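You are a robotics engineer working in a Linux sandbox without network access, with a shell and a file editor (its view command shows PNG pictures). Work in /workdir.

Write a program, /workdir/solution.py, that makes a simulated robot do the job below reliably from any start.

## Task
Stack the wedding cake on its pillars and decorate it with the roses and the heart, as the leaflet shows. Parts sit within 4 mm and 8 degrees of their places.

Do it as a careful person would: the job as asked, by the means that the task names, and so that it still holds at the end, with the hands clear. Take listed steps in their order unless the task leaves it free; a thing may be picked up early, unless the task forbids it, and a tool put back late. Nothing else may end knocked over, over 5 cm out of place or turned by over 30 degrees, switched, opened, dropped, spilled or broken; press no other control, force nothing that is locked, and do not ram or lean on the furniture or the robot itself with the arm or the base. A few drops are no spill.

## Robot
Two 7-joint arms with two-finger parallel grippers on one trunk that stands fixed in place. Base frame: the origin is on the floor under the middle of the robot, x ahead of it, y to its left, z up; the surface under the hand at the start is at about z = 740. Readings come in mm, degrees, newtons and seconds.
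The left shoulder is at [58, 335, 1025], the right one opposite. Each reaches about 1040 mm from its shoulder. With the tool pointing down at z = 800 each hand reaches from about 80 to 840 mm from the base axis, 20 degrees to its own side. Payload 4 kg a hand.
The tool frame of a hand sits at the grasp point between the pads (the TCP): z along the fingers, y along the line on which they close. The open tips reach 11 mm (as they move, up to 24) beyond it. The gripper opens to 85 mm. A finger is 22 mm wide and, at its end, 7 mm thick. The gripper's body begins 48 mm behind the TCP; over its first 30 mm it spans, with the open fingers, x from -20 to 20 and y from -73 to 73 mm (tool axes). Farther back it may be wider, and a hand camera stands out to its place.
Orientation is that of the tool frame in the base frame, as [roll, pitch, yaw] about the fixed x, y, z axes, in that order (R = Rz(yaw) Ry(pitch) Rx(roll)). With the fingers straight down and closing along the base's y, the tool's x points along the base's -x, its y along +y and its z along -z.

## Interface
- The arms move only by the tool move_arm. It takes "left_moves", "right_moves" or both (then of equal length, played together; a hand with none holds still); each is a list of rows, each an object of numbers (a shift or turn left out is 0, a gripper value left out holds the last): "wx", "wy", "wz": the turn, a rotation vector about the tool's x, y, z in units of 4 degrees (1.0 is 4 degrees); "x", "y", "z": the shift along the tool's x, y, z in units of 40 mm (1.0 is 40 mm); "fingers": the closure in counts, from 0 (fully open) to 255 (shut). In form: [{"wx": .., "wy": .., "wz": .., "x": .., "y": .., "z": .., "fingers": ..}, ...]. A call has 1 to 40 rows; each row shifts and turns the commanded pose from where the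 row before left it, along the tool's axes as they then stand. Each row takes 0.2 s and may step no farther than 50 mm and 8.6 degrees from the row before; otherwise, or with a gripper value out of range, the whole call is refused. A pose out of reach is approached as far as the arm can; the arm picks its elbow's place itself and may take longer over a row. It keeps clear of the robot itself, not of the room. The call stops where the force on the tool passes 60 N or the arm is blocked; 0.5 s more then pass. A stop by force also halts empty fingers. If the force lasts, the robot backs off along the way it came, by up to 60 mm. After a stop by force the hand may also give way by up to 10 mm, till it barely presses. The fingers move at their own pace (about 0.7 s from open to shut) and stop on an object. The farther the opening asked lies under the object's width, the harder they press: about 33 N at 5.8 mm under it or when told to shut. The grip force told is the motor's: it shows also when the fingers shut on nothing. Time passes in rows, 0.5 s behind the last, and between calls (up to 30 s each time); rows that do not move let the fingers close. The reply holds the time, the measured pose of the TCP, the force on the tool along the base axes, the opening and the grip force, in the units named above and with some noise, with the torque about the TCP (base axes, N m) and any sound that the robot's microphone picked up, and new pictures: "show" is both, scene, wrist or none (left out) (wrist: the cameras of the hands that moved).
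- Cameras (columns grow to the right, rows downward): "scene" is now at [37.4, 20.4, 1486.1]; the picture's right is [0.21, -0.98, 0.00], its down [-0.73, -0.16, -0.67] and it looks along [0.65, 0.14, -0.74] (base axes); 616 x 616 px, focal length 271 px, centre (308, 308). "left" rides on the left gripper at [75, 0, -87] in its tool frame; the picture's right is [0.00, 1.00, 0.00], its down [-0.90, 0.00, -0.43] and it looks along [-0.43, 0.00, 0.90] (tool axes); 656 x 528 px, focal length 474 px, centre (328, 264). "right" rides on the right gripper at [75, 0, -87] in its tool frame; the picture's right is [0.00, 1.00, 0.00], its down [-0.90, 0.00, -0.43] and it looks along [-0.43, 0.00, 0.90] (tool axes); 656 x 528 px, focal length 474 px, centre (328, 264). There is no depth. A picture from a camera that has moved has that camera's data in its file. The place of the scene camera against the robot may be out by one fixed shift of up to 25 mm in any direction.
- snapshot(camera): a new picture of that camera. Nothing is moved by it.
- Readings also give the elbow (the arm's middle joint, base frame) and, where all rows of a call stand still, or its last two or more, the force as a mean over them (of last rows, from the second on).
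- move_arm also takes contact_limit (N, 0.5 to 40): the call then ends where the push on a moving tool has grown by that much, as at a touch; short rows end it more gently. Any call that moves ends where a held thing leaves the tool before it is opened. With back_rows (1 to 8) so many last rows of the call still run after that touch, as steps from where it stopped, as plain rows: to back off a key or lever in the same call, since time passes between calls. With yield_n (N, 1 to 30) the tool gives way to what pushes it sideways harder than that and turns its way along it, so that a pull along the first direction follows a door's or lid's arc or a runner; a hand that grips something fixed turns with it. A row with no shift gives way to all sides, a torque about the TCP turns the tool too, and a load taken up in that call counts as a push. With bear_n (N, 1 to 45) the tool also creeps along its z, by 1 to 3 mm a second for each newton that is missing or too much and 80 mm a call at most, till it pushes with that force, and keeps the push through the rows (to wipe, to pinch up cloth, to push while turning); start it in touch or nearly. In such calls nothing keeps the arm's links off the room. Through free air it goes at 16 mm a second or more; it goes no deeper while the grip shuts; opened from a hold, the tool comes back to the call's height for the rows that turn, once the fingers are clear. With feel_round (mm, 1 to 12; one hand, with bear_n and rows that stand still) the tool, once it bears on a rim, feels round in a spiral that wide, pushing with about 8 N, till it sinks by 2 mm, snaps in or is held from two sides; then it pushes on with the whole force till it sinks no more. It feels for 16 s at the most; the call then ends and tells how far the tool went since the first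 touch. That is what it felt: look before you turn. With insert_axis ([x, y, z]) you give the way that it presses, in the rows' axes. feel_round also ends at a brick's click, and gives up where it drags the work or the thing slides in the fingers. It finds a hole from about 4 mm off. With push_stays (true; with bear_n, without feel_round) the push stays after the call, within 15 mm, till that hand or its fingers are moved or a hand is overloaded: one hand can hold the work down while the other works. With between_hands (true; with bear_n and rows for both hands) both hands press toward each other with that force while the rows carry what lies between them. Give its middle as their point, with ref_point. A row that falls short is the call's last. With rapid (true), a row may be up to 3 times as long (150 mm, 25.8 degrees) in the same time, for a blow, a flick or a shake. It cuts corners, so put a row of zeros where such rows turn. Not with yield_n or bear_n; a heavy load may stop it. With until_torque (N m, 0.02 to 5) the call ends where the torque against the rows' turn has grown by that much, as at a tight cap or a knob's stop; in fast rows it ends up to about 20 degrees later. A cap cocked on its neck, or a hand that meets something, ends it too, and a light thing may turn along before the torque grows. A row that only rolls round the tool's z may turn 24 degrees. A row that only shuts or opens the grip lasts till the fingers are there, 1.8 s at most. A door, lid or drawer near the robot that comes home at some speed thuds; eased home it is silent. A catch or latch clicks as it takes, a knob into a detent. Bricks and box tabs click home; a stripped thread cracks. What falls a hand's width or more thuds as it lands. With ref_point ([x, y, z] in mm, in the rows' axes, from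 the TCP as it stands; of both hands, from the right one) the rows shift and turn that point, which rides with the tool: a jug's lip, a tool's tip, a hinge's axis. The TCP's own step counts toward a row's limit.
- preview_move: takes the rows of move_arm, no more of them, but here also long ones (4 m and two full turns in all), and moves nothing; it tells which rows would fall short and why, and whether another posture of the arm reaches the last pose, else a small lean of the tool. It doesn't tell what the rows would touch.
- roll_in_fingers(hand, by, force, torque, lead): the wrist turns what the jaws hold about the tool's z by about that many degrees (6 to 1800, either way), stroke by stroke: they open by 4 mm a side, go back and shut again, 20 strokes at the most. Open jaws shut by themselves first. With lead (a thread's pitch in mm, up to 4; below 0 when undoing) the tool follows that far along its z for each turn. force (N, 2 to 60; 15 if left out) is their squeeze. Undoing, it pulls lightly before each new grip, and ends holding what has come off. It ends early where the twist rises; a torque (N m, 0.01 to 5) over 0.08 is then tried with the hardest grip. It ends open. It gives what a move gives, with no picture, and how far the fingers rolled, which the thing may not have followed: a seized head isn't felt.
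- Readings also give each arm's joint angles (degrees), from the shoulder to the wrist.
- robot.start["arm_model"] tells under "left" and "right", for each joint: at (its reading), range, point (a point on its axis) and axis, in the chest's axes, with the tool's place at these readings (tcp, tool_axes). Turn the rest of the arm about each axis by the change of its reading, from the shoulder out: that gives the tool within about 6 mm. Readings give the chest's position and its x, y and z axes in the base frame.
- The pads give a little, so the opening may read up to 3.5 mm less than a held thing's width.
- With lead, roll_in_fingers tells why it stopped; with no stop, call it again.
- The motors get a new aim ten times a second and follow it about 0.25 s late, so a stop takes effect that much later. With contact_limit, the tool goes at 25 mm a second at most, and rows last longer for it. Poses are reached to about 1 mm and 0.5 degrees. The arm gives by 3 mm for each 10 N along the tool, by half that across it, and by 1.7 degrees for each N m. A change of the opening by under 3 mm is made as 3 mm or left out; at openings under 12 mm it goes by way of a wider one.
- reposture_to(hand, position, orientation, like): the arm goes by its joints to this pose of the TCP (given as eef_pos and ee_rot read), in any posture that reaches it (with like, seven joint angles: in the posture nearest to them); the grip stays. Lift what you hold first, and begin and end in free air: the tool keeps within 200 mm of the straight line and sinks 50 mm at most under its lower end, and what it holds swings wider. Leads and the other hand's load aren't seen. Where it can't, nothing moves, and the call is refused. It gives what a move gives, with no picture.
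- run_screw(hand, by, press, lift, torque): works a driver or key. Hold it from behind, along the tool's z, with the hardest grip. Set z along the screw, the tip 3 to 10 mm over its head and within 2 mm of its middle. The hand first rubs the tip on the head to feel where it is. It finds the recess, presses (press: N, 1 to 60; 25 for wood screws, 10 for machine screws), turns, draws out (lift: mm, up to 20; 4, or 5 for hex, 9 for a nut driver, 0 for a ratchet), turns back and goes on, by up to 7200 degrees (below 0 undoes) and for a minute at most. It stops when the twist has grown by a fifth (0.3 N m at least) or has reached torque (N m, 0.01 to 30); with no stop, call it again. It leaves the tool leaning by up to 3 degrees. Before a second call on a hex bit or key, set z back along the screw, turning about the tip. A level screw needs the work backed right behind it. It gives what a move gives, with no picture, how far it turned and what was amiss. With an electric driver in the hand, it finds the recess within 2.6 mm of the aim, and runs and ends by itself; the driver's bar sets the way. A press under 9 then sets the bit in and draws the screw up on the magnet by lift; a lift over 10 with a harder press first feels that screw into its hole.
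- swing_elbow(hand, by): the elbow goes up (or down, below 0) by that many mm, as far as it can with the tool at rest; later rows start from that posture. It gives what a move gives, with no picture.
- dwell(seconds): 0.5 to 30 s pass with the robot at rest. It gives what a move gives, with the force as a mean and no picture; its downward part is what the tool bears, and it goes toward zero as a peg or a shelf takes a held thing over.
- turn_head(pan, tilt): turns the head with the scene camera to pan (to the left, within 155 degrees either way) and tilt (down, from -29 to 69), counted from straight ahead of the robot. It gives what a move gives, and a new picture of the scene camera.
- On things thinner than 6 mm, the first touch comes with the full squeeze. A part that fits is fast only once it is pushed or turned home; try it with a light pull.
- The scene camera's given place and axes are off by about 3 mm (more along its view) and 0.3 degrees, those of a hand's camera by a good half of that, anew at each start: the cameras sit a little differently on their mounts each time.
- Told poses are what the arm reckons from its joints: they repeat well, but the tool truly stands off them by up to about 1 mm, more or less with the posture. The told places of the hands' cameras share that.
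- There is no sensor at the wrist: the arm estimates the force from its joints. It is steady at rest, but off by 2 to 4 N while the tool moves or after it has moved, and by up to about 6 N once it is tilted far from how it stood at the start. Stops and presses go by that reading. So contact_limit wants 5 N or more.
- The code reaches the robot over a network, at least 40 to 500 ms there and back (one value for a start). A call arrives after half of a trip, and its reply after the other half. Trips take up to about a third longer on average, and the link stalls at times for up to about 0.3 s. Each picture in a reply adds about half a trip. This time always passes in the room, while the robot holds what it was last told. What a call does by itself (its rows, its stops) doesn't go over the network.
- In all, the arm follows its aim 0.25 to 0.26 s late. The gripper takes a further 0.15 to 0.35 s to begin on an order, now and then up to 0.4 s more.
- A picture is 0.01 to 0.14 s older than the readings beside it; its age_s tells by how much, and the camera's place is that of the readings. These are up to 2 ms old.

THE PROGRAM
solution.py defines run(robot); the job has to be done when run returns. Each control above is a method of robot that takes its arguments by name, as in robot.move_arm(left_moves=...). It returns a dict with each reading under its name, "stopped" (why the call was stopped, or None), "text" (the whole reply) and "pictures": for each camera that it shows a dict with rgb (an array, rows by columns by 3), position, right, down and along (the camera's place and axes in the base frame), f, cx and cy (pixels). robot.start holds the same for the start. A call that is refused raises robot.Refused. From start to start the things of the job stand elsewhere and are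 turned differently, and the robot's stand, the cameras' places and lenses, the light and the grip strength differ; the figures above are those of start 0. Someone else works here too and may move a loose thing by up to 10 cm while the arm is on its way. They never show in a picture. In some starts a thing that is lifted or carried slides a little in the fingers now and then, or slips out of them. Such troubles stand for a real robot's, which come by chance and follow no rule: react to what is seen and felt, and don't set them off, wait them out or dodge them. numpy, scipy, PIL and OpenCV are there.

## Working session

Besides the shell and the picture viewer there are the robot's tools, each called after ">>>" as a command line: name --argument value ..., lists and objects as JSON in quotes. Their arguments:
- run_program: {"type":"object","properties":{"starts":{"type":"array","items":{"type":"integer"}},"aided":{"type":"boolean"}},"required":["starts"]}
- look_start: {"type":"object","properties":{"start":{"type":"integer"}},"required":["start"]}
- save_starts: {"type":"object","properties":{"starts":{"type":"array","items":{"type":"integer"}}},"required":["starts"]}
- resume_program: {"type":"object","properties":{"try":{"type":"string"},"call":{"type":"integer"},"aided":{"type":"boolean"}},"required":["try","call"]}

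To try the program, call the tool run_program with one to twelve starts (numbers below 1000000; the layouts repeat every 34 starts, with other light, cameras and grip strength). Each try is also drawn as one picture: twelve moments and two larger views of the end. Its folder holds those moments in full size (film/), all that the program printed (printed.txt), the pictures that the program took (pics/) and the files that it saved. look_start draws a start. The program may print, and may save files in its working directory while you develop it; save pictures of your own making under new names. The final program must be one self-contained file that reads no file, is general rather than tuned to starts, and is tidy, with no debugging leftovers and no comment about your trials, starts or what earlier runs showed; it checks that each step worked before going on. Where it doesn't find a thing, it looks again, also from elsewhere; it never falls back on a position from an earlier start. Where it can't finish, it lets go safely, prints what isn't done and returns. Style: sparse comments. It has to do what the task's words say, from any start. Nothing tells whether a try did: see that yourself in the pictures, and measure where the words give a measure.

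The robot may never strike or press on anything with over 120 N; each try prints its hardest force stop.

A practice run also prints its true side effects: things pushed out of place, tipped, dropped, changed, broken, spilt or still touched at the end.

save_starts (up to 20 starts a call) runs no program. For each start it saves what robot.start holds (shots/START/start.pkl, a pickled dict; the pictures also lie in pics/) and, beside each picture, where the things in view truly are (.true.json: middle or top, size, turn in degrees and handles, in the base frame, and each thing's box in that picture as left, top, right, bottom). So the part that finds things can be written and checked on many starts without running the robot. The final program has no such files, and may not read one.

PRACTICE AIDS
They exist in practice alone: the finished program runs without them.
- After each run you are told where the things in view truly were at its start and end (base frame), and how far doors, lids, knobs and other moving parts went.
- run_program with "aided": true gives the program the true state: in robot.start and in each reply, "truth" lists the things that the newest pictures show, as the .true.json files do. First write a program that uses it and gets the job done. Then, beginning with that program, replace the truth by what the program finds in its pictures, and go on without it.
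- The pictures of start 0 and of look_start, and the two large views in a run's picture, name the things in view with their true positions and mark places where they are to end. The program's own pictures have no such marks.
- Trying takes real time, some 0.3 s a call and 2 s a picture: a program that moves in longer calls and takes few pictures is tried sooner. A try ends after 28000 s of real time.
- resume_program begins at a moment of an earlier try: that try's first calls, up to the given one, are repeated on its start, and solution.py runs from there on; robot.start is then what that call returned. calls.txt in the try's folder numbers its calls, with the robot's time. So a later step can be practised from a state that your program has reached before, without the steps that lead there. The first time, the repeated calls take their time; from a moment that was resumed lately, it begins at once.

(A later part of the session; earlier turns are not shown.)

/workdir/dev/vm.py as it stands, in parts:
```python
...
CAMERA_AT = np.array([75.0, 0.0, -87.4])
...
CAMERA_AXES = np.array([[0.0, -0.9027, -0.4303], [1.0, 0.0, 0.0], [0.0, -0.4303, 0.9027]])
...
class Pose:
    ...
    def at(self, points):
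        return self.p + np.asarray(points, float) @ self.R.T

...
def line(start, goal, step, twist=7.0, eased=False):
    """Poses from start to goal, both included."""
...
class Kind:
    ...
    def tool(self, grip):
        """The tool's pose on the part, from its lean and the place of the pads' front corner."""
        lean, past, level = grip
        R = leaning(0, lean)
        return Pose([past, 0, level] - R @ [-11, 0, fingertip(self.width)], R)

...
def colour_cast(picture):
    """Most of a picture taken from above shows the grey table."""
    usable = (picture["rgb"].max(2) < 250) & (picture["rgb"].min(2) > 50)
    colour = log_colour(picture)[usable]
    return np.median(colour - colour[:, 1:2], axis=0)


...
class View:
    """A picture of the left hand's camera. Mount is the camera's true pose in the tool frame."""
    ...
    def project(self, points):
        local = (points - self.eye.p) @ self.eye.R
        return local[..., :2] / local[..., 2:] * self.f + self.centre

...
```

```bash
cd /workdir; python3 dev/summ.py runs/020_start*
```

```text
# runs/020_start10
    | [c17 t17] mount [ 1.6 -0.1 -4.9] [ 0.4 -0.1 -0.5]
  TILT [c285 t354]    hand middle cake tier [ 1.4 16.  50.8] tilt 5 yaw -95.0 at [431.0, 390.0, 784.0] w 85.0 0.0
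   [c303 t392]  upd middle tier ggddddggdddd [645.3 183.7 887.4] 5.4 err [1.3 0.7 0.4] yaw 0.4 tilt 0.3
  MOVED c408 stack_small small [720.2 444.3 740. ] [663.  426.7 740.1]
   [c432 t561]  upd small tier ggdgd [644.  183.2 998.7] 4.4 err [0.  1.2 0.7] yaw -0.6 tilt 0.4
   insert small tier 0,0 | [c458 t595] cpu 12.725427709
# runs/020_start11
    | [c17 t19] mount [-0.6  0.5  1.3] [ 0.1 -2.8  0.3]
  TILT [c294 t382]    hand middle cake tier [-1.1 15.5 49. ] tilt 2 yaw -91.0 at [382.0, 400.0, 784.0] w 85.1 0.1
   [c312 t423]  upd middle tier ggddddggdddd [603.3 184.7 886.7] 13.4 err [ 0.3 -0.3 -0.3] yaw 0.4 tilt 0.0
   [c441 t595]  upd small tier gdgd [604.8 184.9 997.7] 14.0 err [ 0.8 -1.1 -0.3] yaw 0.0 tilt 0.3
   insert small tier 0,0 | [c467 t631] cpu 10.617010063
# runs/020_start12
    | [c17 t17] mount [ 2.  -1.   0.9] [1.2 3.3 0.6]
  SLIDE insert bottom tier 70,0 [ 1.   1.4 31.9] | [c84 t84]    hand sugar rose [ 2.9  1.3 31.9] tilt 0 yaw -131.0 at [631.0, 193.0, 900.0] w 26.6 23.5
  ERR insert bottom tier -36,36 | [c252 t285]  upd bottom tier ggrrrr [653.5 178.1 740.2] 3.9 err [ 0.5 -2.9  0.2] yaw -1.1
   [c298 t365]  upd middle tier ggddddggdddd [654.8 178.4 887.2] 5.3 err [ 1.8 -1.6  0.2] yaw 0.3 tilt 0.4
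  ERR take short pillar | [c304 t370]  upd rack dd [558.6 -99.  740.1] -24.2 err [ 1.  -3.1]
  SLIDE insert middle tier -21,-21 [-0.2  1.5 21.2] | [c362 t440]    hand short pillar [ 0.4  0.5 23.4] tilt 1 yaw -84.0 at [546.0, 168.0, 1045.0] w 11.5 20.8
  SLIDE insert middle tier -21,-21 [-0.2  1.5 21.2] | [c365 t442]    hand short pillar [ 1.4  0.6 23.3] tilt 0 yaw -84.0 at [635.0, 157.0, 997.0] w 11.5 20.2
  ERR stack_small | [c403 t485]  upd small tier  [694.4 361.6 740. ] -6.4 err [-81.6 -40.4   0. ] yaw -8.4
  ERR sits small tier | [c426 t521]  upd small tier  [654.  178.7 998.1] 5.5 err [-122.  -223.3  258.1] yaw 3.5
   sits small tier | [c428 t524] cpu 9.421685539
# runs/020_start5
    | [c17 t22] mount [-0.7 -0.3  1.2] [-0.5 -0.8  0.2]
   [c298 t478]  upd middle tier ggddddggdddd [653.9 169.3 886.4] 0.1 err [-0.1  0.3 -0.6] yaw 0.1 tilt 0.1
  TILT [c412 t672]    hand small cake tier [-4.1 -0.1 -7.3] tilt 4 yaw -90.0 at [712.0, 353.0, 788.0] w 74.8 0.9
  TILT [c416 t684]    hand small cake tier [-3.   0.5 -7.4] tilt 6 yaw -90.0 at [653.0, 169.0, 1039.0] w 74.8 1.2
   [c426 t700]  upd small tier ggdgd [653.6 170.4 997.7] -0.1 err [-0.4  0.4 -0.3] yaw -0.1 tilt 0.7
   insert small tier 0,0 | [c452 t742] cpu 10.508463546
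# runs/020_start6
    | [c17 t19] mount [-3.7  1.6  2.9] [ 2.3 -1.3 -1.5]
   [c307 t394]  upd middle tier ggddddggdddd [650.7 203.5 886.9] 3.4 err [ 0.7  0.5 -0.1] yaw 0.4 tilt 0.1
   stack_small | [c417 t537] STOP stopped in row 1 (left hand): the held thing left the tool; the commanded pose is now the measured one F [1.5, 0.4, -1.8] w 84.5
   [c436 t565]  upd small tier ggdgd [652.1 203.  997.5] 2.6 err [ 1.1  0.  -0.5] yaw 0.6 tilt 0.6
   insert small tier 0,0 | [c462 t600] cpu 11.202365448
# runs/020_start7
    | [c17 t23] mount [ 0.6  1.7 -1.3] [-0.3  0.1 -0.7]
  TILT [c295 t487]    hand middle cake tier [-1.8 14.5 52.2] tilt 5 yaw -85.0 at [654.0, 177.0, 928.0] w 85.1 0.1
   [c308 t513]  upd middle tier ggddddggdddd [655.  177.5 886.8] 4.8 err [ 0.   0.5 -0.2] yaw -0.2 tilt 0.1
   [c437 t729]  upd small tier ggdgd [656.6 178.4 997.5] 4.6 err [ 0.6  0.4 -0.5] yaw 0.6 tilt 0.8
   insert small tier 0,0 | [c463 t772] cpu 11.953522495
# runs/020_start8
    | [c17 t21] mount [ 0.9  0.7 -1.3] [-2.4 -1.1 -0.2]
   [c312 t493]  upd middle tier ggddddggdddd [589.3 173.1 886.7] -1.0 err [ 0.3 -0.9 -0.3] yaw -0.0 tilt 0.0
   stack_small | [c428 t672] STOP stopped in row 1 (left hand): the held thing left the tool; the commanded pose is now the measured one F [0.3, -1.5, 0.9] w 75.1
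  TILT [c435 t688]    hand small cake tier [-7.7  0.2 -8.3] tilt 2 yaw -92.0 at [593.0, 174.0, 1029.0] w 75.1 1.0
   [c443 t699]  upd small tier ggdgd [591.  174.4 997.7] -1.3 err [-0.   0.4 -0.3] yaw -0.3 tilt 0.7
   insert small tier 0,0 | [c469 t740] cpu 11.102707922
# runs/020_start9
    | [c17 t17] mount [ 0.  -0.1 -0.2] [-0.1 -0.3  0.4]
  TILT [c285 t356]    hand middle cake tier [-1.2 15.  49.7] tilt 2 yaw -85.0 at [435.0, 387.0, 784.0] w 85.1 0.6
   [c303 t396]  upd middle tier ggddddggdddd [652.6 186.4 886.7] 10.5 err [ 0.6 -0.6 -0.3] yaw -0.5 tilt 0.2
   [c431 t564]  upd small tier gdgd [653.3 186.5 998. ] 10.7 err [ 0.3 -0.5  0. ] yaw -0.3 tilt 0.2
   insert small tier 0,0 | [c457 t598] cpu 11.639163012000001
```

```bash
cd /workdir; grep -E "hand|==|small" runs/020_start12/dev.txt | cut -c1-140 | grep -v take; echo; grep -E "small" runs/020_start10/dev.txt | cut -c1-140; python3 - <<'E'
import pickle,numpy as np
for s in (10,12):
  L=pickle.load(open(f'/workdir/runs/020_start{s}/log.pkl','rb')); last=None
  for e in L:
    for t in e['reply'].get('truth') or []:
        if t['name']=='small cake tier':
            if t['centre']!=last: print(s,'changed at',e['n'],e['name'],e['tag'],t['centre'],t['yaw'],'prev seen',seen if last else None, e['reply'].get('left_eef_pos'))
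            last=t['centre']; seen=e['n']
E
```

```text
[c20 t20]  upd small tier  None  
[c26 t24]  upd small tier  None  
[c29 t27]  upd small tier gd [694.6 361.7 740. ] -6.2 err [ 1.6 -1.3  0. ] yaw -0.2 
[c44 t40]  upd small tier gd [694.3 361.3 740. ] -6.3 err [ 1.3 -1.7  0. ] yaw -0.3 
[c57 t54]    hand large sugar rose [ 0.7  1.2 30. ] tilt 0 yaw -114.0 at [528.0, -26.0, 876.0] w 34.4 23.3
[c57 t54] == insert bottom tier 0,0 
[c60 t57]    hand large sugar rose [ 1.9  1.  30.2] tilt 0 yaw -91.0 at [562.0, 189.0, 901.0] w 34.4 23.3
[c63 t59]    hand large sugar rose [ 0.7  1.1 29.8] tilt 0 yaw -91.0 at [653.0, 181.0, 855.0] w 34.4 23.6
[c81 t81]    hand sugar rose [ 1.   1.4 31.9] tilt 0 yaw -114.0 at [427.0, -140.0, 874.0] w 26.6 23.6
[c81 t81] == insert bottom tier 70,0 
[c84 t84]    hand sugar rose [ 2.9  1.3 31.9] tilt 0 yaw -131.0 at [631.0, 193.0, 900.0] w 26.6 23.5
[c87 t86]    hand sugar rose [ 2.6  0.6 32.3] tilt 0 yaw -131.0 at [723.0, 185.0, 853.0] w 26.6 22.8
[c105 t109]    hand sugar rose [ 0.1  0.8 32.5] tilt 0 yaw -114.0 at [448.0, -94.0, 874.0] w 26.6 23.2
[c105 t109] == insert bottom tier 0,-70 
[c108 t111]    hand sugar rose [ 1.6  1.4 32.7] tilt 0 yaw -137.0 at [570.0, 129.0, 899.0] w 26.6 24.0
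[c111 t113]    hand sugar rose [ 1.7  0.9 32.7] tilt 0 yaw -138.0 at [659.0, 110.0, 852.0] w 26.6 23.4
[c129 t135]    hand sugar rose [ 0.7  1.4 32.7] tilt 0 yaw -114.0 at [467.0, -48.0, 874.0] w 26.6 23.7
[c129 t135] == insert bottom tier 0,70 
[c132 t138]    hand sugar rose [ 1.   0.6 32.2] tilt 0 yaw -124.0 at [557.0, 249.0, 899.0] w 26.6 23.3
[c135 t140]    hand sugar rose [ 1.4  1.4 32.3] tilt 0 yaw -124.0 at [648.0, 250.0, 853.0] w 26.6 23.7
[c153 t163]    hand sugar rose [ 1.7  0.9 33.1] tilt 0 yaw -114.0 at [489.0, 16.0, 874.0] w 26.6 23.6
[c153 t163] == insert bottom tier -70,0 
[c156 t165]    hand sugar rose [ 1.8  1.3 33.1] tilt 0 yaw -95.0 at [493.0, 188.0, 899.0] w 26.6 24.0
[c159 t167]    hand sugar rose [ 1.   0.3 32.8] tilt 0 yaw -95.0 at [584.0, 174.0, 853.0] w 26.6 23.2
[c177 t191]    hand long pillar [ 5.4  1.2 26. ] tilt 0 yaw -114.0 at [633.0, -45.0, 904.0] w 14.8 23.7
[c177 t191] == insert bottom tier 36,-36 
[c180 t193]    hand long pillar [ 5.9  1.7 26.4] tilt 0 yaw -91.0 at [602.0, 160.0, 928.0] w 14.8 23.6
[c183 t195]    hand long pillar [ 5.8  1.4 26.2] tilt 0 yaw -91.0 at [692.0, 147.0, 883.0] w 14.8 24.0
[c201 t221]    hand long pillar [ 5.8  1.3 25.7] tilt 0 yaw -114.0 at [612.0, -90.0, 904.0] w 14.8 24.0
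[c201 t221] == insert bottom tier 36,36 
[c204 t224]    hand long pillar [ 5.7  1.1 26.4] tilt 0 yaw -69.0 at [599.0, 193.0, 929.0] w 14.8 24.1
[c207 t226]    hand long pillar [ 5.   1.3 26.4] tilt 0 yaw -69.0 at [686.0, 218.0, 882.0] w 14.8 23.8
[c225 t252]    hand long pillar [ 5.   1.  25.6] tilt 0 yaw -114.0 at [592.0, -138.0, 904.0] w 14.8 23.8
[c225 t252] == insert bottom tier -36,-36 
[c228 t255]    hand long pillar [ 5.5  0.7 25. ] tilt 0 yaw -92.0 at [530.0, 147.0, 929.0] w 14.8 23.6
[c231 t257]    hand long pillar [ 6.2  1.5 25.5] tilt 0 yaw -92.0 at [619.0, 142.0, 882.0] w 14.8 23.4
[c249 t282]    hand long pillar [ 5.1  1.1 26.4] tilt 0 yaw -114.0 at [571.0, -185.0, 904.0] w 14.8 23.3
[c249 t282] == insert bottom tier -36,36 
[c252 t285]    hand long pillar [ 5.4  1.1 25.5] tilt 0 yaw -105.0 at [521.0, 218.0, 930.0] w 14.8 22.4
[c255 t287]    hand long pillar [ 5.9  1.3 26.5] tilt 0 yaw -105.0 at [614.0, 213.0, 882.0] w 14.8 22.7
[c266 t301] == carry_middle  
[c273 t314]    hand middle cake tier [-1.8 12.4 88.2] tilt 0 yaw -100.0 at [521.0, 420.0, 773.0] w 85.1 0.0
[c279 t325]    hand middle cake tier [-2.6 15.  49.1] tilt 0 yaw -100.0 at [521.0, 420.0, 773.0] w 85.1 0.1
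[c281 t328]    hand middle cake tier [-2.3 14.7 49.4] tilt 1 yaw -100.0 at [521.0, 420.0, 784.0] w 85.1 1.0
[c285 t344]    hand middle cake tier [-0.5 13.3 50.2] tilt 1 yaw -85.0 at [654.0, 180.0, 928.0] w 85.1 1.1
[c287 t348]    hand middle cake tier [-1.7 16.2 47. ] tilt 0 yaw -85.0 at [653.0, 180.0, 920.0] w 85.1 0.0
[c292 t359] == sits middle tier 
[c311 t381]    hand short pillar [-0.2  1.3 20.8] tilt 0 yaw -114.0 at [584.0, -27.0, 890.0] w 11.8 20.6
[c311 t381] == insert middle tier 21,-21 
[c314 t384]    hand short pillar [-0.4  1.1 21.4] tilt 0 yaw -96.0 at [588.0, 171.0, 1045.0] w 11.8 20.5
[c317 t386]    hand short pillar [-0.2  1.  21.5] tilt 0 yaw -96.0 at [677.0, 160.0, 1000.0] w 11.8 20.1
[c335 t409]    hand short pillar [-1.3  0.9 22.4] tilt 0 yaw -114.0 at [565.0, -70.0, 891.0] w 11.8 20.0
[c335 t409] == insert middle tier 21,21 
[c338 t412]    hand short pillar [-0.4  0.4 22.8] tilt 0 yaw -94.0 at [584.0, 216.0, 1045.0] w 11.8 20.1
[c341 t414]    hand short pillar [ 0.1  0.9 22.3] tilt 0 yaw -94.0 at [672.0, 202.0, 1000.0] w 11.8 20.3
[c359 t437]    hand short pillar [-0.2  1.5 21.2] tilt 0 yaw -114.0 at [527.0, -156.0, 890.0] w 11.5 20.6
[c359 t437] == insert middle tier -21,-21 
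[c362 t440]    hand short pillar [ 0.4  0.5 23.4] tilt 1 yaw -84.0 at [546.0, 168.0, 1045.0] w 11.5 20.8
[c365 t442]    hand short pillar [ 1.4  0.6 23.3] tilt 0 yaw -84.0 at [635.0, 157.0, 997.0] w 11.5 20.2
[c383 t466]    hand short pillar [-5.9  1.5 21.1] tilt 0 yaw -114.0 at [541.0, -125.0, 890.0] w 11.5 20.7
[c383 t466] == insert middle tier -21,21 
[c386 t469]    hand short pillar [-5.7  0.5 20.9] tilt 0 yaw -115.0 at [541.0, 214.0, 1046.0] w 11.5 20.9
[c389 t471]    hand short pillar [-5.7  0.6 21.4] tilt 0 yaw -115.0 at [631.0, 198.0, 999.0] w 11.5 20.6
[c394 t479] == stack_small 
[c400 t484]  upd small tier gd [694.4 361.6 740. ] -6.4 err [ 1.4 -1.4  0. ] yaw -0.4 
[c403 t485]  upd small tier  [694.4 361.6 740. ] -6.4 err [-81.6 -40.4   0. ] yaw -8.4 
[c420 t516] == sits small tier 
[c426 t521]  upd small tier  [654.  178.7 998.1] 5.5 err [-122.  -223.3  258.1] yaw 3.5 

[c20 t20]  upd small tier  None  
[c26 t24]  upd small tier  None  
[c29 t28]  upd small tier gd [719.8 444.2 740. ] 2.1 err [0.8 1.2 0. ] yaw 0.1 
[c35 t33]  upd small tier gd [720.1 444.3 740. ] 1.7 err [1.1 1.3 0. ] yaw -0.3 
[c399 t516] == stack_small 
[c405 t521]  upd small tier gd [720.2 444.3 740. ] 1.8 err [1.2 1.3 0. ] yaw -0.2 
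[c408 t523]    hand small cake tier [-0.5 -1.9 38. ] tilt 0 yaw -78.0 at [661.0, 426.0, 769.0] w 85.0 0.0
[c408 t523]  upd small tier gd [663.  426.7 740.1] 11.4 err [2.  0.7 0.1] yaw -0.6 
[c415 t535]    hand small cake tier [-2.8 -1.2 -8.5] tilt 0 yaw -79.0 at [662.0, 425.0, 769.0] w 75.3 1.5
[c417 t537]    hand small cake tier [-2.4 -0.2 -8.8] tilt 0 yaw -79.0 at [661.0, 426.0, 789.0] w 74.9 1.2
[c422 t550]    hand small cake tier [-4.  -0.  -9.1] tilt 1 yaw -85.0 at [644.0, 183.0, 1040.0] w 74.9 1.0
[c424 t552]    hand small cake tier [-2.8 -0.8 -8.7] tilt 0 yaw -85.0 at [643.0, 182.0, 1028.0] w 74.9 1.3
[c426 t556] == sits small tier 
[c432 t561]  upd small tier ggdgd [644.  183.2 998.7] 4.4 err [0.  1.2 0.7] yaw -0.6 tilt 0.4
[c445 t579] == insert small tier 0,0 
[c448 t582]  upd small tier g [644.9 182.7 998.1] 4.4 err [0.9 0.7 0.1] yaw -0.6 
[c451 t584]  upd small tier g [644.7 182.7 998.1] 4.4 err [0.7 0.7 0.1] yaw -0.6 
10 changed at 1 preview_move  [719.0, 443.0, 769.0] -88.0 prev seen None None
10 changed at 407 move_arm stack_small  [661.0, 426.0, 769.0] -78.0 prev seen 406 [650.9, 425.2, 805.3]
10 changed at 413 move_arm stack_small  [662.0, 425.0, 769.0] -79.0 prev seen 412 [661.3, 425.8, 760.6]
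10 changed at 416 move_arm stack_small  [661.0, 426.0, 789.0] -79.0 prev seen 415 [661.1, 426.3, 780.0]
10 changed at 419 move_arm stack_small  [641.0, 182.0, 1056.0] -85.0 prev seen 418 [640.7, 182.0, 1046.4]
10 changed at 420 move_arm stack_small  [642.0, 181.0, 1056.0] -85.0 prev seen 419 [640.7, 181.3, 1046.6]
10 changed at 421 move_arm stack_small  [644.0, 183.0, 1040.0] -85.0 prev seen 420 [643.2, 183.2, 1030.4]
10 changed at 423 move_arm stack_small  [643.0, 182.0, 1028.0] -85.0 prev seen 422 [642.9, 182.4, 1018.9]
10 changed at 425 move_arm stack_small  [644.0, 182.0, 1027.0] -85.0 prev seen 424 [642.9, 182.4, 1019.2]
12 changed at 1 preview_move  [693.0, 363.0, 769.0] -96.0 prev seen None None
12 changed at 402 move_arm stack_small  [776.0, 402.0, 769.0] -88.0 prev seen 401 [622.6, 350.6, 805.9]
```

```bash
cd /workdir/dev; cat > t1.py <<'E'
from vm import *
import pickle
I=[]
for s in (0,6,10):
    p=pickle.load(open(f'/workdir/shots/{s}/start.pkl','rb'))['pictures']['left']
    v=View(p,Pose(CAMERA_AT,CAMERA_AXES),colour_cast(p))
    k=4; im=cv2.resize(np.uint8(255*(p['rgb'][:,:,::-1]/255.)**0.6),None,fx=k,fy=k,interpolation=cv2.INTER_CUBIC)
    for sd in (1,-1):
        for a,b in (((-11,42.65,11),(11,42.65,11)),((-11,42.65,-26),(-11,42.65,11)),((11,42.65,11),(11,49.65,11)),((11,42.65,11),(11,42.65,-26))):
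            u=(v.project(v.tool.at(np.array([a,b])*[1,sd,1]))+0.5)*k
            cv2.line(im,tuple(map(int,u[0])),tuple(map(int,u[1])),(0,255,0))
    I.append(np.hstack([im[320*k:,0:200*k],im[320*k:,456*k:]])[::-1,::-1][:, :])
cv2.imwrite('/tmp/m.png',cv2.resize(np.vstack(I),None,fx=.7,fy=.7,interpolation=cv2.INTER_AREA))
E
python3 t1.py
```

```text
(no output)
```

View /tmp/m.png

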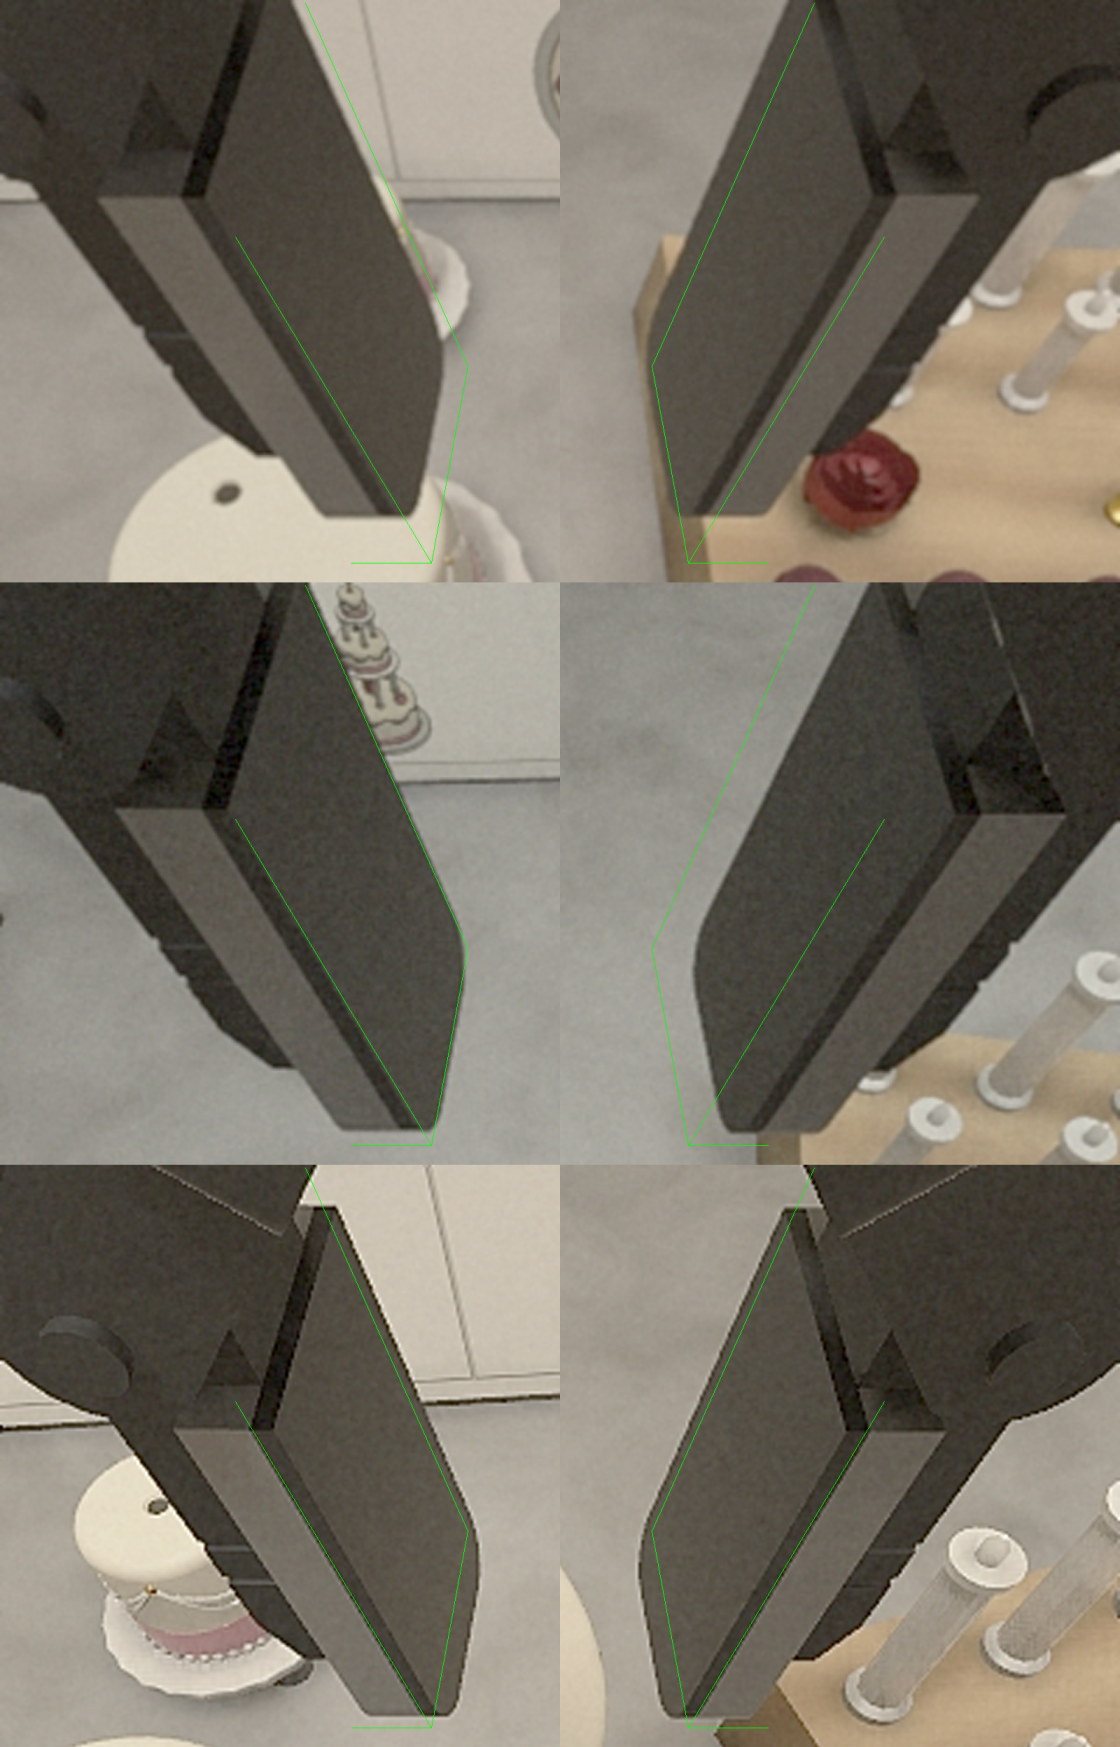

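```bash
cd /workdir/dev; cat > t2.py <<'E'
from vm import *
import pickle,glob
np.set_printoptions(precision=2,suppress=True,linewidth=170)
def edges(X=11,Y=42.65,Z=11,X2=11,Zn=11):
    return [((-X,Y,-20),(-X,Y,3)),((-7,Y,Z),(7,Y,Z)),((X2,Y+2,Zn),(X2,Y+6,Zn))]
def measure(v):
    out=[]
    for sd in (1,-1):
        for a,b in edges():
            P=np.linspace(a,b,15)*[1,sd,1]
            u=v.project(v.tool.at(P)); d=u[-1]-u[0]; n=np.array([d[1],-d[0]])/np.linalg.norm(d)
            inside=v.project(v.tool.at([5,sd*45,0]))
            n*=np.sign(n@(u[7]-inside))
            t=np.arange(-24,24.01,0.25)
            px=(u[:,None]+t[:,None]*n).astype(np.float32)
            prof=np.median(cv2.remap(np.exp(v.light),px,None,cv2.INTER_LINEAR),0)
            g=prof[8:]-prof[:-8]; k=np.argmax(g/(prof[:-8]+5)); w=g[max(k-8,0):k+13].clip(0)**2
            off=(t[4:-4][max(k-8,0):k+13]*w).sum()/w.sum()
            out.append((sd,P[7],u[7]+off*n,n,prof[k+12]/prof[max(k-4,0)] if k+12<len(prof) else 0))
    return out
def solve(p,E=None):
    mount=Pose(CAMERA_AT,CAMERA_AXES); cast=colour_cast(p); v=View(p,mount,cast)
    for it in range(3):
        m=measure(v)
        def f(q):
            v.eye=v.tool@Pose(q,CAMERA_AXES)
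            return [(v.project(v.tool.at(P))-u)@n for sd,P,u,n,c in m]
        r=least_squares(f,mount.p); f(r.x); mount=Pose(r.x,CAMERA_AXES)
    return r.x-CAMERA_AT,r.fun,min(x[4] for x in m)
D=[];A=[]
for s in range(20):
    S=pickle.load(open(f'/workdir/shots/{s}/start.pkl','rb'))
    q,res,c=solve(S['pictures']['left']); q2,res2,c2=solve(S['pictures']['right']); A+=[q,q2]
    f=glob.glob(f'/workdir/runs/0[12][0-9]_start{s}/log.pkl'); e=''
    if f:
        mp,mR=pickle.load(open(sorted(f)[-1],'rb'))[-1]['mount']
        tip=np.array([0,0,15.]); eq=tip-CAMERA_AXES@mR.T@(tip-mp)-CAMERA_AT; D.append(eq-q); e=f'multi {eq} diff {eq-q}'
    print(s,q,res,'%.1f'%c,e,'| right res %.2f'%np.abs(res2).max())
print(np.mean(D,0),np.std(D,0),np.mean(A,0),np.std(A,0))
E
python3 t2.py
```

```text
0 [ 2.5  -1.47  2.62] [ 2.67 -2.06  1.29  2.86 -2.29  1.87] 1.8 multi [ 0.79 -2.27  0.35] diff [-1.71 -0.8  -2.27] | right res 2.47
1 [-0.58 -2.24  3.33] [ 2.42 -1.83  1.95  2.66 -2.11  1.01] 1.9 multi [-1.31 -2.49  2.11] diff [-0.73 -0.25 -1.22] | right res 2.64
2 [0.84 0.32 1.81] [ 2.44 -1.85  1.92  2.83 -2.25  1.12] 1.9 multi [-0.87  0.18  0.05] diff [-1.71 -0.14 -1.75] | right res 2.82
3 [0.65 0.17 0.5 ] [ 2.67 -2.12  1.09  2.32 -1.76  1.77] 1.8 multi [-0.37  0.25 -0.84] diff [-1.02  0.07 -1.35] | right res 10.73
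4 [ 3.15 -0.91  3.87] [ 4.25 -3.42 -3.29  3.61 -2.78  7.79] 1.5 multi [ 0.8  -0.57  1.55] diff [-2.34  0.34 -2.32] | right res 6.46
5 [ 0.57 -0.61  2.6 ] [ 2.62 -2.07  1.21  2.33 -1.78  1.66] 2.2 multi [-0.8  -0.43  1.15] diff [-1.37  0.18 -1.45] | right res 2.29
6 [-1.42  1.79  5.  ] [ 3.51 -2.59 -1.64  4.47 -3.54  6.36] 1.3 multi [-3.34  1.36  3.2 ] diff [-1.92 -0.44 -1.8 ] | right res 5.23
7 [1.91 2.08 0.08] [ 2.16 -1.63  1.48  2.65 -2.12  1.27] 1.6 multi [ 0.53  1.8  -1.3 ] diff [-1.39 -0.27 -1.38] | right res 3.37
8 [ 1.61  0.28 -0.46] [ 2.14 -1.61  1.54  2.59 -2.08  1.15] 2.3 multi [ 0.45  0.44 -1.59] diff [-1.16  0.16 -1.12] | right res 2.80
9 [ 0.85 -0.24  0.94] [ 2.78 -2.22  1.07  2.28 -1.71  1.84] 1.9 multi [-0.   -0.16 -0.18] diff [-0.86  0.08 -1.11] | right res 2.59
10 [ 3.16 -0.03 -3.68] [ 2.1  -1.6   1.52  2.4  -1.92  0.99] 1.7 multi [ 1.63 -0.05 -4.85] diff [-1.53 -0.02 -1.17] | right res 2.53
11 [-0.42 -0.44  1.67] [ 0.13 -0.06  7.95  0.45 -0.39 -7.61] 1.4 multi [-0.56 -0.13  1.29] diff [-0.13  0.31 -0.38] | right res 2.79
12 [3.5  0.19 2.29] [ 2.65 -2.16  1.08  2.19 -1.67  1.67] 2.2 multi [ 2.22 -0.32  1.1 ] diff [-1.27 -0.52 -1.19] | right res 2.42
13 [0.96 0.24 3.46] [ 2.33 -1.75  1.95  2.87 -2.31  1.06] 2.2  | right res 2.76
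14 [3.37 0.84 0.81] [ 2.33 -1.82  1.43  2.52 -2.    1.31] 1.9  | right res 2.81
15 [-0.56  0.51  3.99] [ 2.56 -1.97  1.58  2.74 -2.14  1.52] 1.5  | right res 2.50
16 [2.02 1.57 2.24] [ 2.24 -1.7   1.94  2.81 -2.26  0.96] 2.6  | right res 2.58
17 [ 0.97 -1.21  1.54] [ 2.73 -2.15  1.37  2.45 -1.88  1.61] 1.8  | right res 2.68
18 [2.91 0.42 1.72] [ 2.56 -2.03  1.35  2.47 -1.93  1.51] 2.0  | right res 2.45
19 [ 1.95 -0.04  1.57] [ 2.16 -1.58  1.9   3.03 -2.49  1.07] 1.3  | right res 2.57
[-1.32 -0.1  -1.42] [0.54 0.33 0.5 ] [1.25 0.05 1.31] [1.41 1.07 1.81]
```

```bash
cd /workdir/dev; cat > t2.py <<'E'
from vm import *
import pickle,glob
np.set_printoptions(precision=2,suppress=True,linewidth=170)
def edges(c):
    X,Z,X2=c; Y=42.65
    return [((-X,Y,-20),(-X,Y,2)),((-6,Y,Z),(7,Y,Z)),((X2,Y+1,Z),(X2,Y+6,Z))]
def measure(v,c,n_e,span):
    out=[]
    for sd in (1,-1):
        for k_e,(a,b) in enumerate(edges(c)[:n_e]):
            P=np.linspace(a,b,15)*[1,sd,1]
            u=v.project(v.tool.at(P)); d=u[-1]-u[0]; n=np.array([d[1],-d[0]])/np.linalg.norm(d)
            n*=np.sign(n@(u[7]-v.project(v.tool.at([5,sd*45,0]))))
            t=np.arange(-span,span+.01,0.25)
            prof=np.median(cv2.remap(np.exp(v.light),(u[:,None]+t[:,None]*n).astype(np.float32),None,cv2.INTER_LINEAR),0)
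            g=np.gradient(prof).clip(0); k=np.argmax(g/prof); w=g**2*(np.abs(t-t[k])<2.5)
            out.append((sd,k_e,u[7]+n*(t@w)/w.sum(),n))
    return out
def solve(p,c,m=None):
    q=CAMERA_AT; v=View(p,Pose(q,CAMERA_AXES),colour_cast(p))
    for n_e,span in ((2,28),(2,8),(3,6)):
        m=measure(v,c,n_e,span)
        def f(q):
            v.eye=v.tool@Pose(q,CAMERA_AXES)
            return [(v.project(v.tool.at(np.mean(edges(c)[k],0)*[1,sd,1]))-u)@n for sd,k,u,n in m]
        r=least_squares(f,q,loss='soft_l1',f_scale=.5); f(r.x); q=r.x
    return q-CAMERA_AT,r.fun
SS=[pickle.load(open(f'/workdir/shots/{s}/start.pkl','rb'))['pictures'] for s in range(20)]
M={}
for s in range(20):
    f=glob.glob(f'/workdir/runs/0[12][0-9]_start{s}/log.pkl')
    if f:
        mp,mR=pickle.load(open(sorted(f)[-1],'rb'))[-1]['mount']
        tip=np.array([0,0,15.]); M[s]=tip-CAMERA_AXES@mR.T@(tip-mp)-CAMERA_AT
def ev(c,show=False):
    R=[solve(S['left'],c) for S in SS]; R2=[solve(S['right'],c) for S in SS]
    D=np.array([M[s]-R[s][0] for s in M]); res=np.median([r[1] for r in R+R2],0)
    if show:
        for s in range(20): print(s,R[s][0],R[s][1],M[s]-R[s][0] if s in M else '','| %.2f'%np.abs(R2[s][1]).max())
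        print('diff',D.mean(0),D.std(0),'all',np.mean([r[0] for r in R+R2],0),res)
    return np.r_[D.mean(0)[[0,2]],res[:3]+res[3:]]
r=least_squares(ev,[11,9.6,11],diff_step=0.02,max_nfev=5); print(r.x); ev(r.x,True)
E
python3 t2.py
```

```text
/workdir/dev/t2.py:17: RuntimeWarning: invalid value encountered in divide
  out.append((sd,k_e,u[7]+n*(t@w)/w.sum(),n))
Traceback (most recent call last):
  File "/workdir/dev/t2.py", line 42, in <module>
    r=least_squares(ev,[11,9.6,11],diff_step=0.02,max_nfev=5); print(r.x); ev(r.x,True)
  File "/workdir/dev/t2.py", line 36, in ev
    R=[solve(S['left'],c) for S in SS]; R2=[solve(S['right'],c) for S in SS]
       ~~~~~^^^^^^^^^^^^^
  File "/workdir/dev/t2.py", line 26, in solve
    r=least_squares(f,q,loss='soft_l1',f_scale=.5); f(r.x); q=r.x
ValueError: Residuals are not finite in the initial point.
```

```bash
cd /workdir/dev; sed -i 's/g=np.gradient(prof).clip(0);/g=np.gradient(prof).clip(1e-3);/' t2.py; python3 t2.py
```

```text
[10.96 10.78 12.58]
0 [ 1.11 -1.43  1.21] [-0.22  0.19  0.47 -0.06  0.02 -2.68] [-0.32 -0.84 -0.85] | 4.53
1 [-2.05 -2.28  1.88] [-1.11  0.59  0.14 -0.16  0.07 -3.68] [ 0.74 -0.21  0.23] | 5.75
2 [-0.38  0.34  0.44] [-0.15  0.16 -4.04  0.15 -0.15  3.9 ] [-0.49 -0.17 -0.38] | 4.68
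3 [-0.57  0.18 -0.88] [ 0.21 -0.22 -3.86 -0.2   0.21  4.71] [0.2  0.07 0.03] | 5.74
4 [ 1.19 -0.9   1.8 ] [ 0.27 -0.29 -4.32 -0.3   0.32  2.55] [-0.39  0.33 -0.25] | 2.23
5 [-1.29 -0.58  0.95] [-1.14  0.47 -0.05 -1.63  0.53 -2.59] [0.49 0.14 0.2 ] | 5.46
6 [-2.87  1.74  3.27] [ 0.38 -0.22 -0.03  1.41 -0.55  2.93] [-0.47 -0.38 -0.07] | 1.98
7 [ 0.73  2.09 -1.31] [-0.19  0.2   3.08  0.17 -0.17 -5.66] [-0.21 -0.28  0.01] | 2.13
8 [ 0.42  0.27 -1.81] [-0.17  0.18 -4.4   0.17 -0.17  5.35] [0.02 0.17 0.22] | 3.86
9 [-0.07 -0.21 -0.26] [ 0.93 -0.51 -0.07  0.31 -0.19  1.45] [0.07 0.05 0.08] | 5.17
10 [ 2.03 -0.03 -5.03] [-0.13  0.14  2.41  0.19 -0.18 -1.19] [-0.4  -0.02  0.18] | 4.30
11 [-0.52 -0.44  1.34] [-0.13  0.15  4.74  0.2  -0.2  -1.25] [-0.04  0.31 -0.05] | 2.77
12 [2.54 0.22 1.11] [ 0.94 -0.55 -0.14  0.23 -0.13  4.27] [-0.32 -0.54 -0.01] | 3.96
13 [-0.27  0.25  2.07] [-0.27  0.29 -3.67  0.27 -0.28  3.94]  | 2.05
14 [ 3.    0.83 -0.25] [ 1.48 -0.52  0.83  1.77 -0.54  0.11]  | 4.84
15 [-0.7  0.5  2.9] [ 2.03 -0.53  0.65  2.41 -0.54  0.18]  | 1.99
16 [0.77 1.56 0.84] [-0.17  0.18  5.15  0.17 -0.17 -2.87]  | 5.79
17 [-0.09 -1.2   0.25] [ 0.42 -0.29  3.91  0.26 -0.17 -0.19]  | 3.08
18 [0.95 0.43 0.01] [-1.19  0.49 -0.05 -1.51  0.53 -1.8 ]  | 2.38
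19 [ 0.67 -0.04  0.1 ] [-0.44  0.47 -3.12  0.42 -0.45  2.17]  | 3.00
diff [-0.09 -0.11 -0.05] [0.37 0.33 0.29] all [ 0.13  0.05 -0.02] [-0.   -0.01  0.03  0.06 -0.07 -0.02]
```

```bash
cd /workdir/dev; python3 - <<'E'
s=open('t2.py').read()
s=s[:s.index('def ev(')].replace("((2,28),(2,8),(3,6))","SCH")
s+='''
for SCH,c in ((((2,28),(2,8)),(11,10.8,11)),(((2,28),(2,8),(3,6)),(11,10.8,10))):
    R=[solve(S['left'],c) for S in SS]
    D=np.array([M[s]-R[s][0] for s in M])
    for s in range(20): print(s,R[s][0],R[s][1],M[s]-R[s][0] if s in M else '')
    print('diff',D.mean(0),D.std(0))
'''
open('t3.py','w').write(s)
E
python3 t3.py
```

```text
0 [ 1.14 -1.43  1.29] [-0.08  0.08  0.08 -0.08] [-0.35 -0.84 -0.94]
1 [-1.76 -2.25  2.1 ] [-0.31  0.32  0.35 -0.37] [ 0.45 -0.24  0.  ]
2 [-0.43  0.34  0.46] [-0.15  0.16  0.15 -0.16] [-0.45 -0.16 -0.41]
3 [-0.61  0.18 -0.85] [ 0.2  -0.21 -0.2   0.21] [0.23 0.07 0.01]
4 [ 1.16 -0.9   1.83] [ 0.27 -0.28 -0.28  0.3 ] [-0.35  0.33 -0.29]
5 [-0.65 -0.6   1.26] [ 0.14 -0.15 -0.15  0.15] [-0.15  0.17 -0.11]
6 [-3.34  1.78  3.06] [-0.32  0.34  0.29 -0.31] [ 0.   -0.43  0.14]
7 [ 0.66  2.08 -1.28] [-0.15  0.16  0.14 -0.14] [-0.14 -0.27 -0.01]
8 [ 0.39  0.27 -1.8 ] [-0.18  0.18  0.17 -0.18] [0.06 0.17 0.21]
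9 [-0.42 -0.23 -0.45] [ 0.23 -0.24 -0.23  0.24] [0.42 0.07 0.27]
10 [ 1.96 -0.03 -5.02] [-0.16  0.16  0.16 -0.16] [-0.34 -0.02  0.17]
11 [-0.58 -0.44  1.34] [-0.16  0.16  0.16 -0.17] [ 0.02  0.31 -0.05]
12 [2.19 0.2  0.94] [ 0.28 -0.29 -0.27  0.29] [ 0.03 -0.52  0.16]
13 [-0.3   0.25  2.08] [-0.26  0.28  0.26 -0.27] 
14 [ 2.12  0.85 -0.56] [-0.05  0.06  0.05 -0.05] 
15 [-1.8   0.52  2.62] [-0.08  0.09  0.08 -0.08] 
16 [0.73 1.56 0.86] [-0.17  0.18  0.16 -0.17] 
17 [-0.3  -1.2   0.14] [ 0.06 -0.06 -0.06  0.06] 
18 [1.6  0.42 0.33] [ 0.08 -0.08 -0.08  0.08] 
19 [ 0.65 -0.03  0.12] [-0.44  0.47  0.44 -0.47] 
diff [-0.04 -0.1  -0.07] [0.28 0.33 0.31]
0 [ 2.31 -1.44  1.64] [ 2.28 -0.6   0.2   2.38 -0.62  0.58] [-1.52 -0.83 -1.29]
1 [-0.87 -2.32  2.41] [ 1.34 -0.52  1.13  2.43 -0.62  0.11] [-0.44 -0.17 -0.3 ]
2 [0.64 0.3  0.82] [ 1.83 -0.58  0.92  2.46 -0.6   0.13] [-1.52 -0.13 -0.77]
3 [ 0.45  0.23 -0.5 ] [ 2.49 -0.6   0.16  1.71 -0.56  0.72] [-0.82  0.02 -0.34]
4 [ 2.18 -0.83  2.18] [ 2.64 -0.62  0.12  1.43 -0.56  0.99] [-1.38  0.26 -0.63]
5 [ 0.38 -0.57  1.6 ] [ 2.42 -0.6   0.22  1.77 -0.57  0.54] [-1.18  0.13 -0.45]
6 [-2.12  1.7   3.4 ] [ 1.84 -0.57  0.34  3.31 -0.59  0.39] [-1.21 -0.34 -0.2 ]
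7 [ 1.71  2.04 -0.93] [ 1.49 -0.56  0.6   2.42 -0.6   0.18] [-1.18 -0.23 -0.37]
8 [ 1.41  0.23 -1.42] [ 1.64 -0.56  0.78  2.38 -0.6   0.14] [-0.97  0.22 -0.17]
9 [ 0.66 -0.17 -0.09] [ 2.63 -0.61  0.17  1.68 -0.56  0.68] [-0.67  0.01 -0.08]
10 [ 2.85 -0.07 -4.65] [ 1.35 -0.54  0.94  1.94 -0.6   0.1 ] [-1.23  0.02 -0.2 ]
11 [-0.59 -0.45  1.34] [-0.15  0.16  5.05  0.16 -0.16 -4.99] [ 0.03  0.31 -0.05]
12 [3.34 0.27 1.28] [ 2.76 -0.64  0.19  1.66 -0.58  0.59] [-1.12 -0.59 -0.19]
13 [0.81 0.18 2.43] [ 1.74 -0.57  0.59  2.81 -0.61  0.2 ] 
14 [ 3.19  0.83 -0.18] [ 1.91 -0.6   0.45  2.22 -0.61  0.24] 
15 [-0.75  0.5   2.96] [ 1.99 -0.58  0.47  2.39 -0.59  0.27] 
16 [1.81 1.51 1.2 ] [ 1.71 -0.58  0.89  2.57 -0.61  0.13] 
17 [ 0.88 -1.18  0.49] [ 2.54 -0.6   0.13  2.15 -0.6   0.95] 
18 [2.75 0.43 0.69] [ 2.37 -0.62  0.28  2.13 -0.6   0.41] 
19 [ 1.78 -0.15  0.47] [ 1.36 -0.54  0.9   3.12 -0.63  0.12] 
diff [-1.02 -0.1  -0.39] [0.43 0.32 0.33]
```

```bash
cd /workdir/dev; cat > rec.py <<'E'
from vm import *
import pickle,glob,json,os
np.set_printoptions(precision=2,suppress=True,linewidth=170)
def pictures(run):
    L=pickle.load(open(run+'/log.pkl','rb')); fs=sorted(glob.glob(run+'/pics/*_left.png'),key=lambda f:int(os.path.basename(f).split('_')[0]))
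    E=[e for e in L if 'left' in e['cam']]
    fs=fs[len(fs)-len(E):]; st=None; k=0; out=[]
    for e in L:
        if 'left_eef_pos' in e['reply']: st=e['reply']
        if 'left' in e['cam']:
            out.append(dict(n=e['n'],tag=e['tag'],cam=e['cam']['left'],file=fs[k],state=st,truth=e['reply'].get('truth'),mount=Pose(*e['mount']),extra=e.get('extra'))); k+=1
    return out
def pic(e): return dict(e['cam'],rgb=cv2.imread(e['file'])[:,:,::-1].copy())
def startpic(run):
    s=run.rstrip('/').split('start')[-1]; f=f'/workdir/shots/{s}/start.pkl'
    return pickle.load(open(f,'rb'))['pictures']['left'] if os.path.exists(f) else pickle.load(open(run+'/start.pkl','rb'))
def sheet(I,cols,name='/tmp/m.png'):
    I=list(I)
    while len(I)%cols: I.append(I[0]*0)
    cv2.imwrite(name,np.vstack([np.hstack(I[i:i+cols]) for i in range(0,len(I),cols)]))
E
cat > t4.py <<'E'
from rec import *
I=[]
for run in ('020_start5','020_start6','020_start10','020_start12'):
    P=pictures('/workdir/runs/'+run); H=[]
    for a,b in zip(P,P[1:]):
        if a['tag'].startswith('insert') and b['tag']==a['tag'] and b['state']['left_gripper_force']>5 and a['state']['left_gripper_force']>5: H.append(b)
    for e in H:
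        im=pic(e)['rgb'][::-1,::-1,::-1][60:400,268:388].copy(); I.append(im)
    I+= [I[0]*0]*(14-len(H))
sheet(I,14)
E
python3 t4.py; ls ../runs/020_start5/pics | head -5
```

```text
000_left.json
000_left.png
000_right.json
000_right.png
000_scene.json
```

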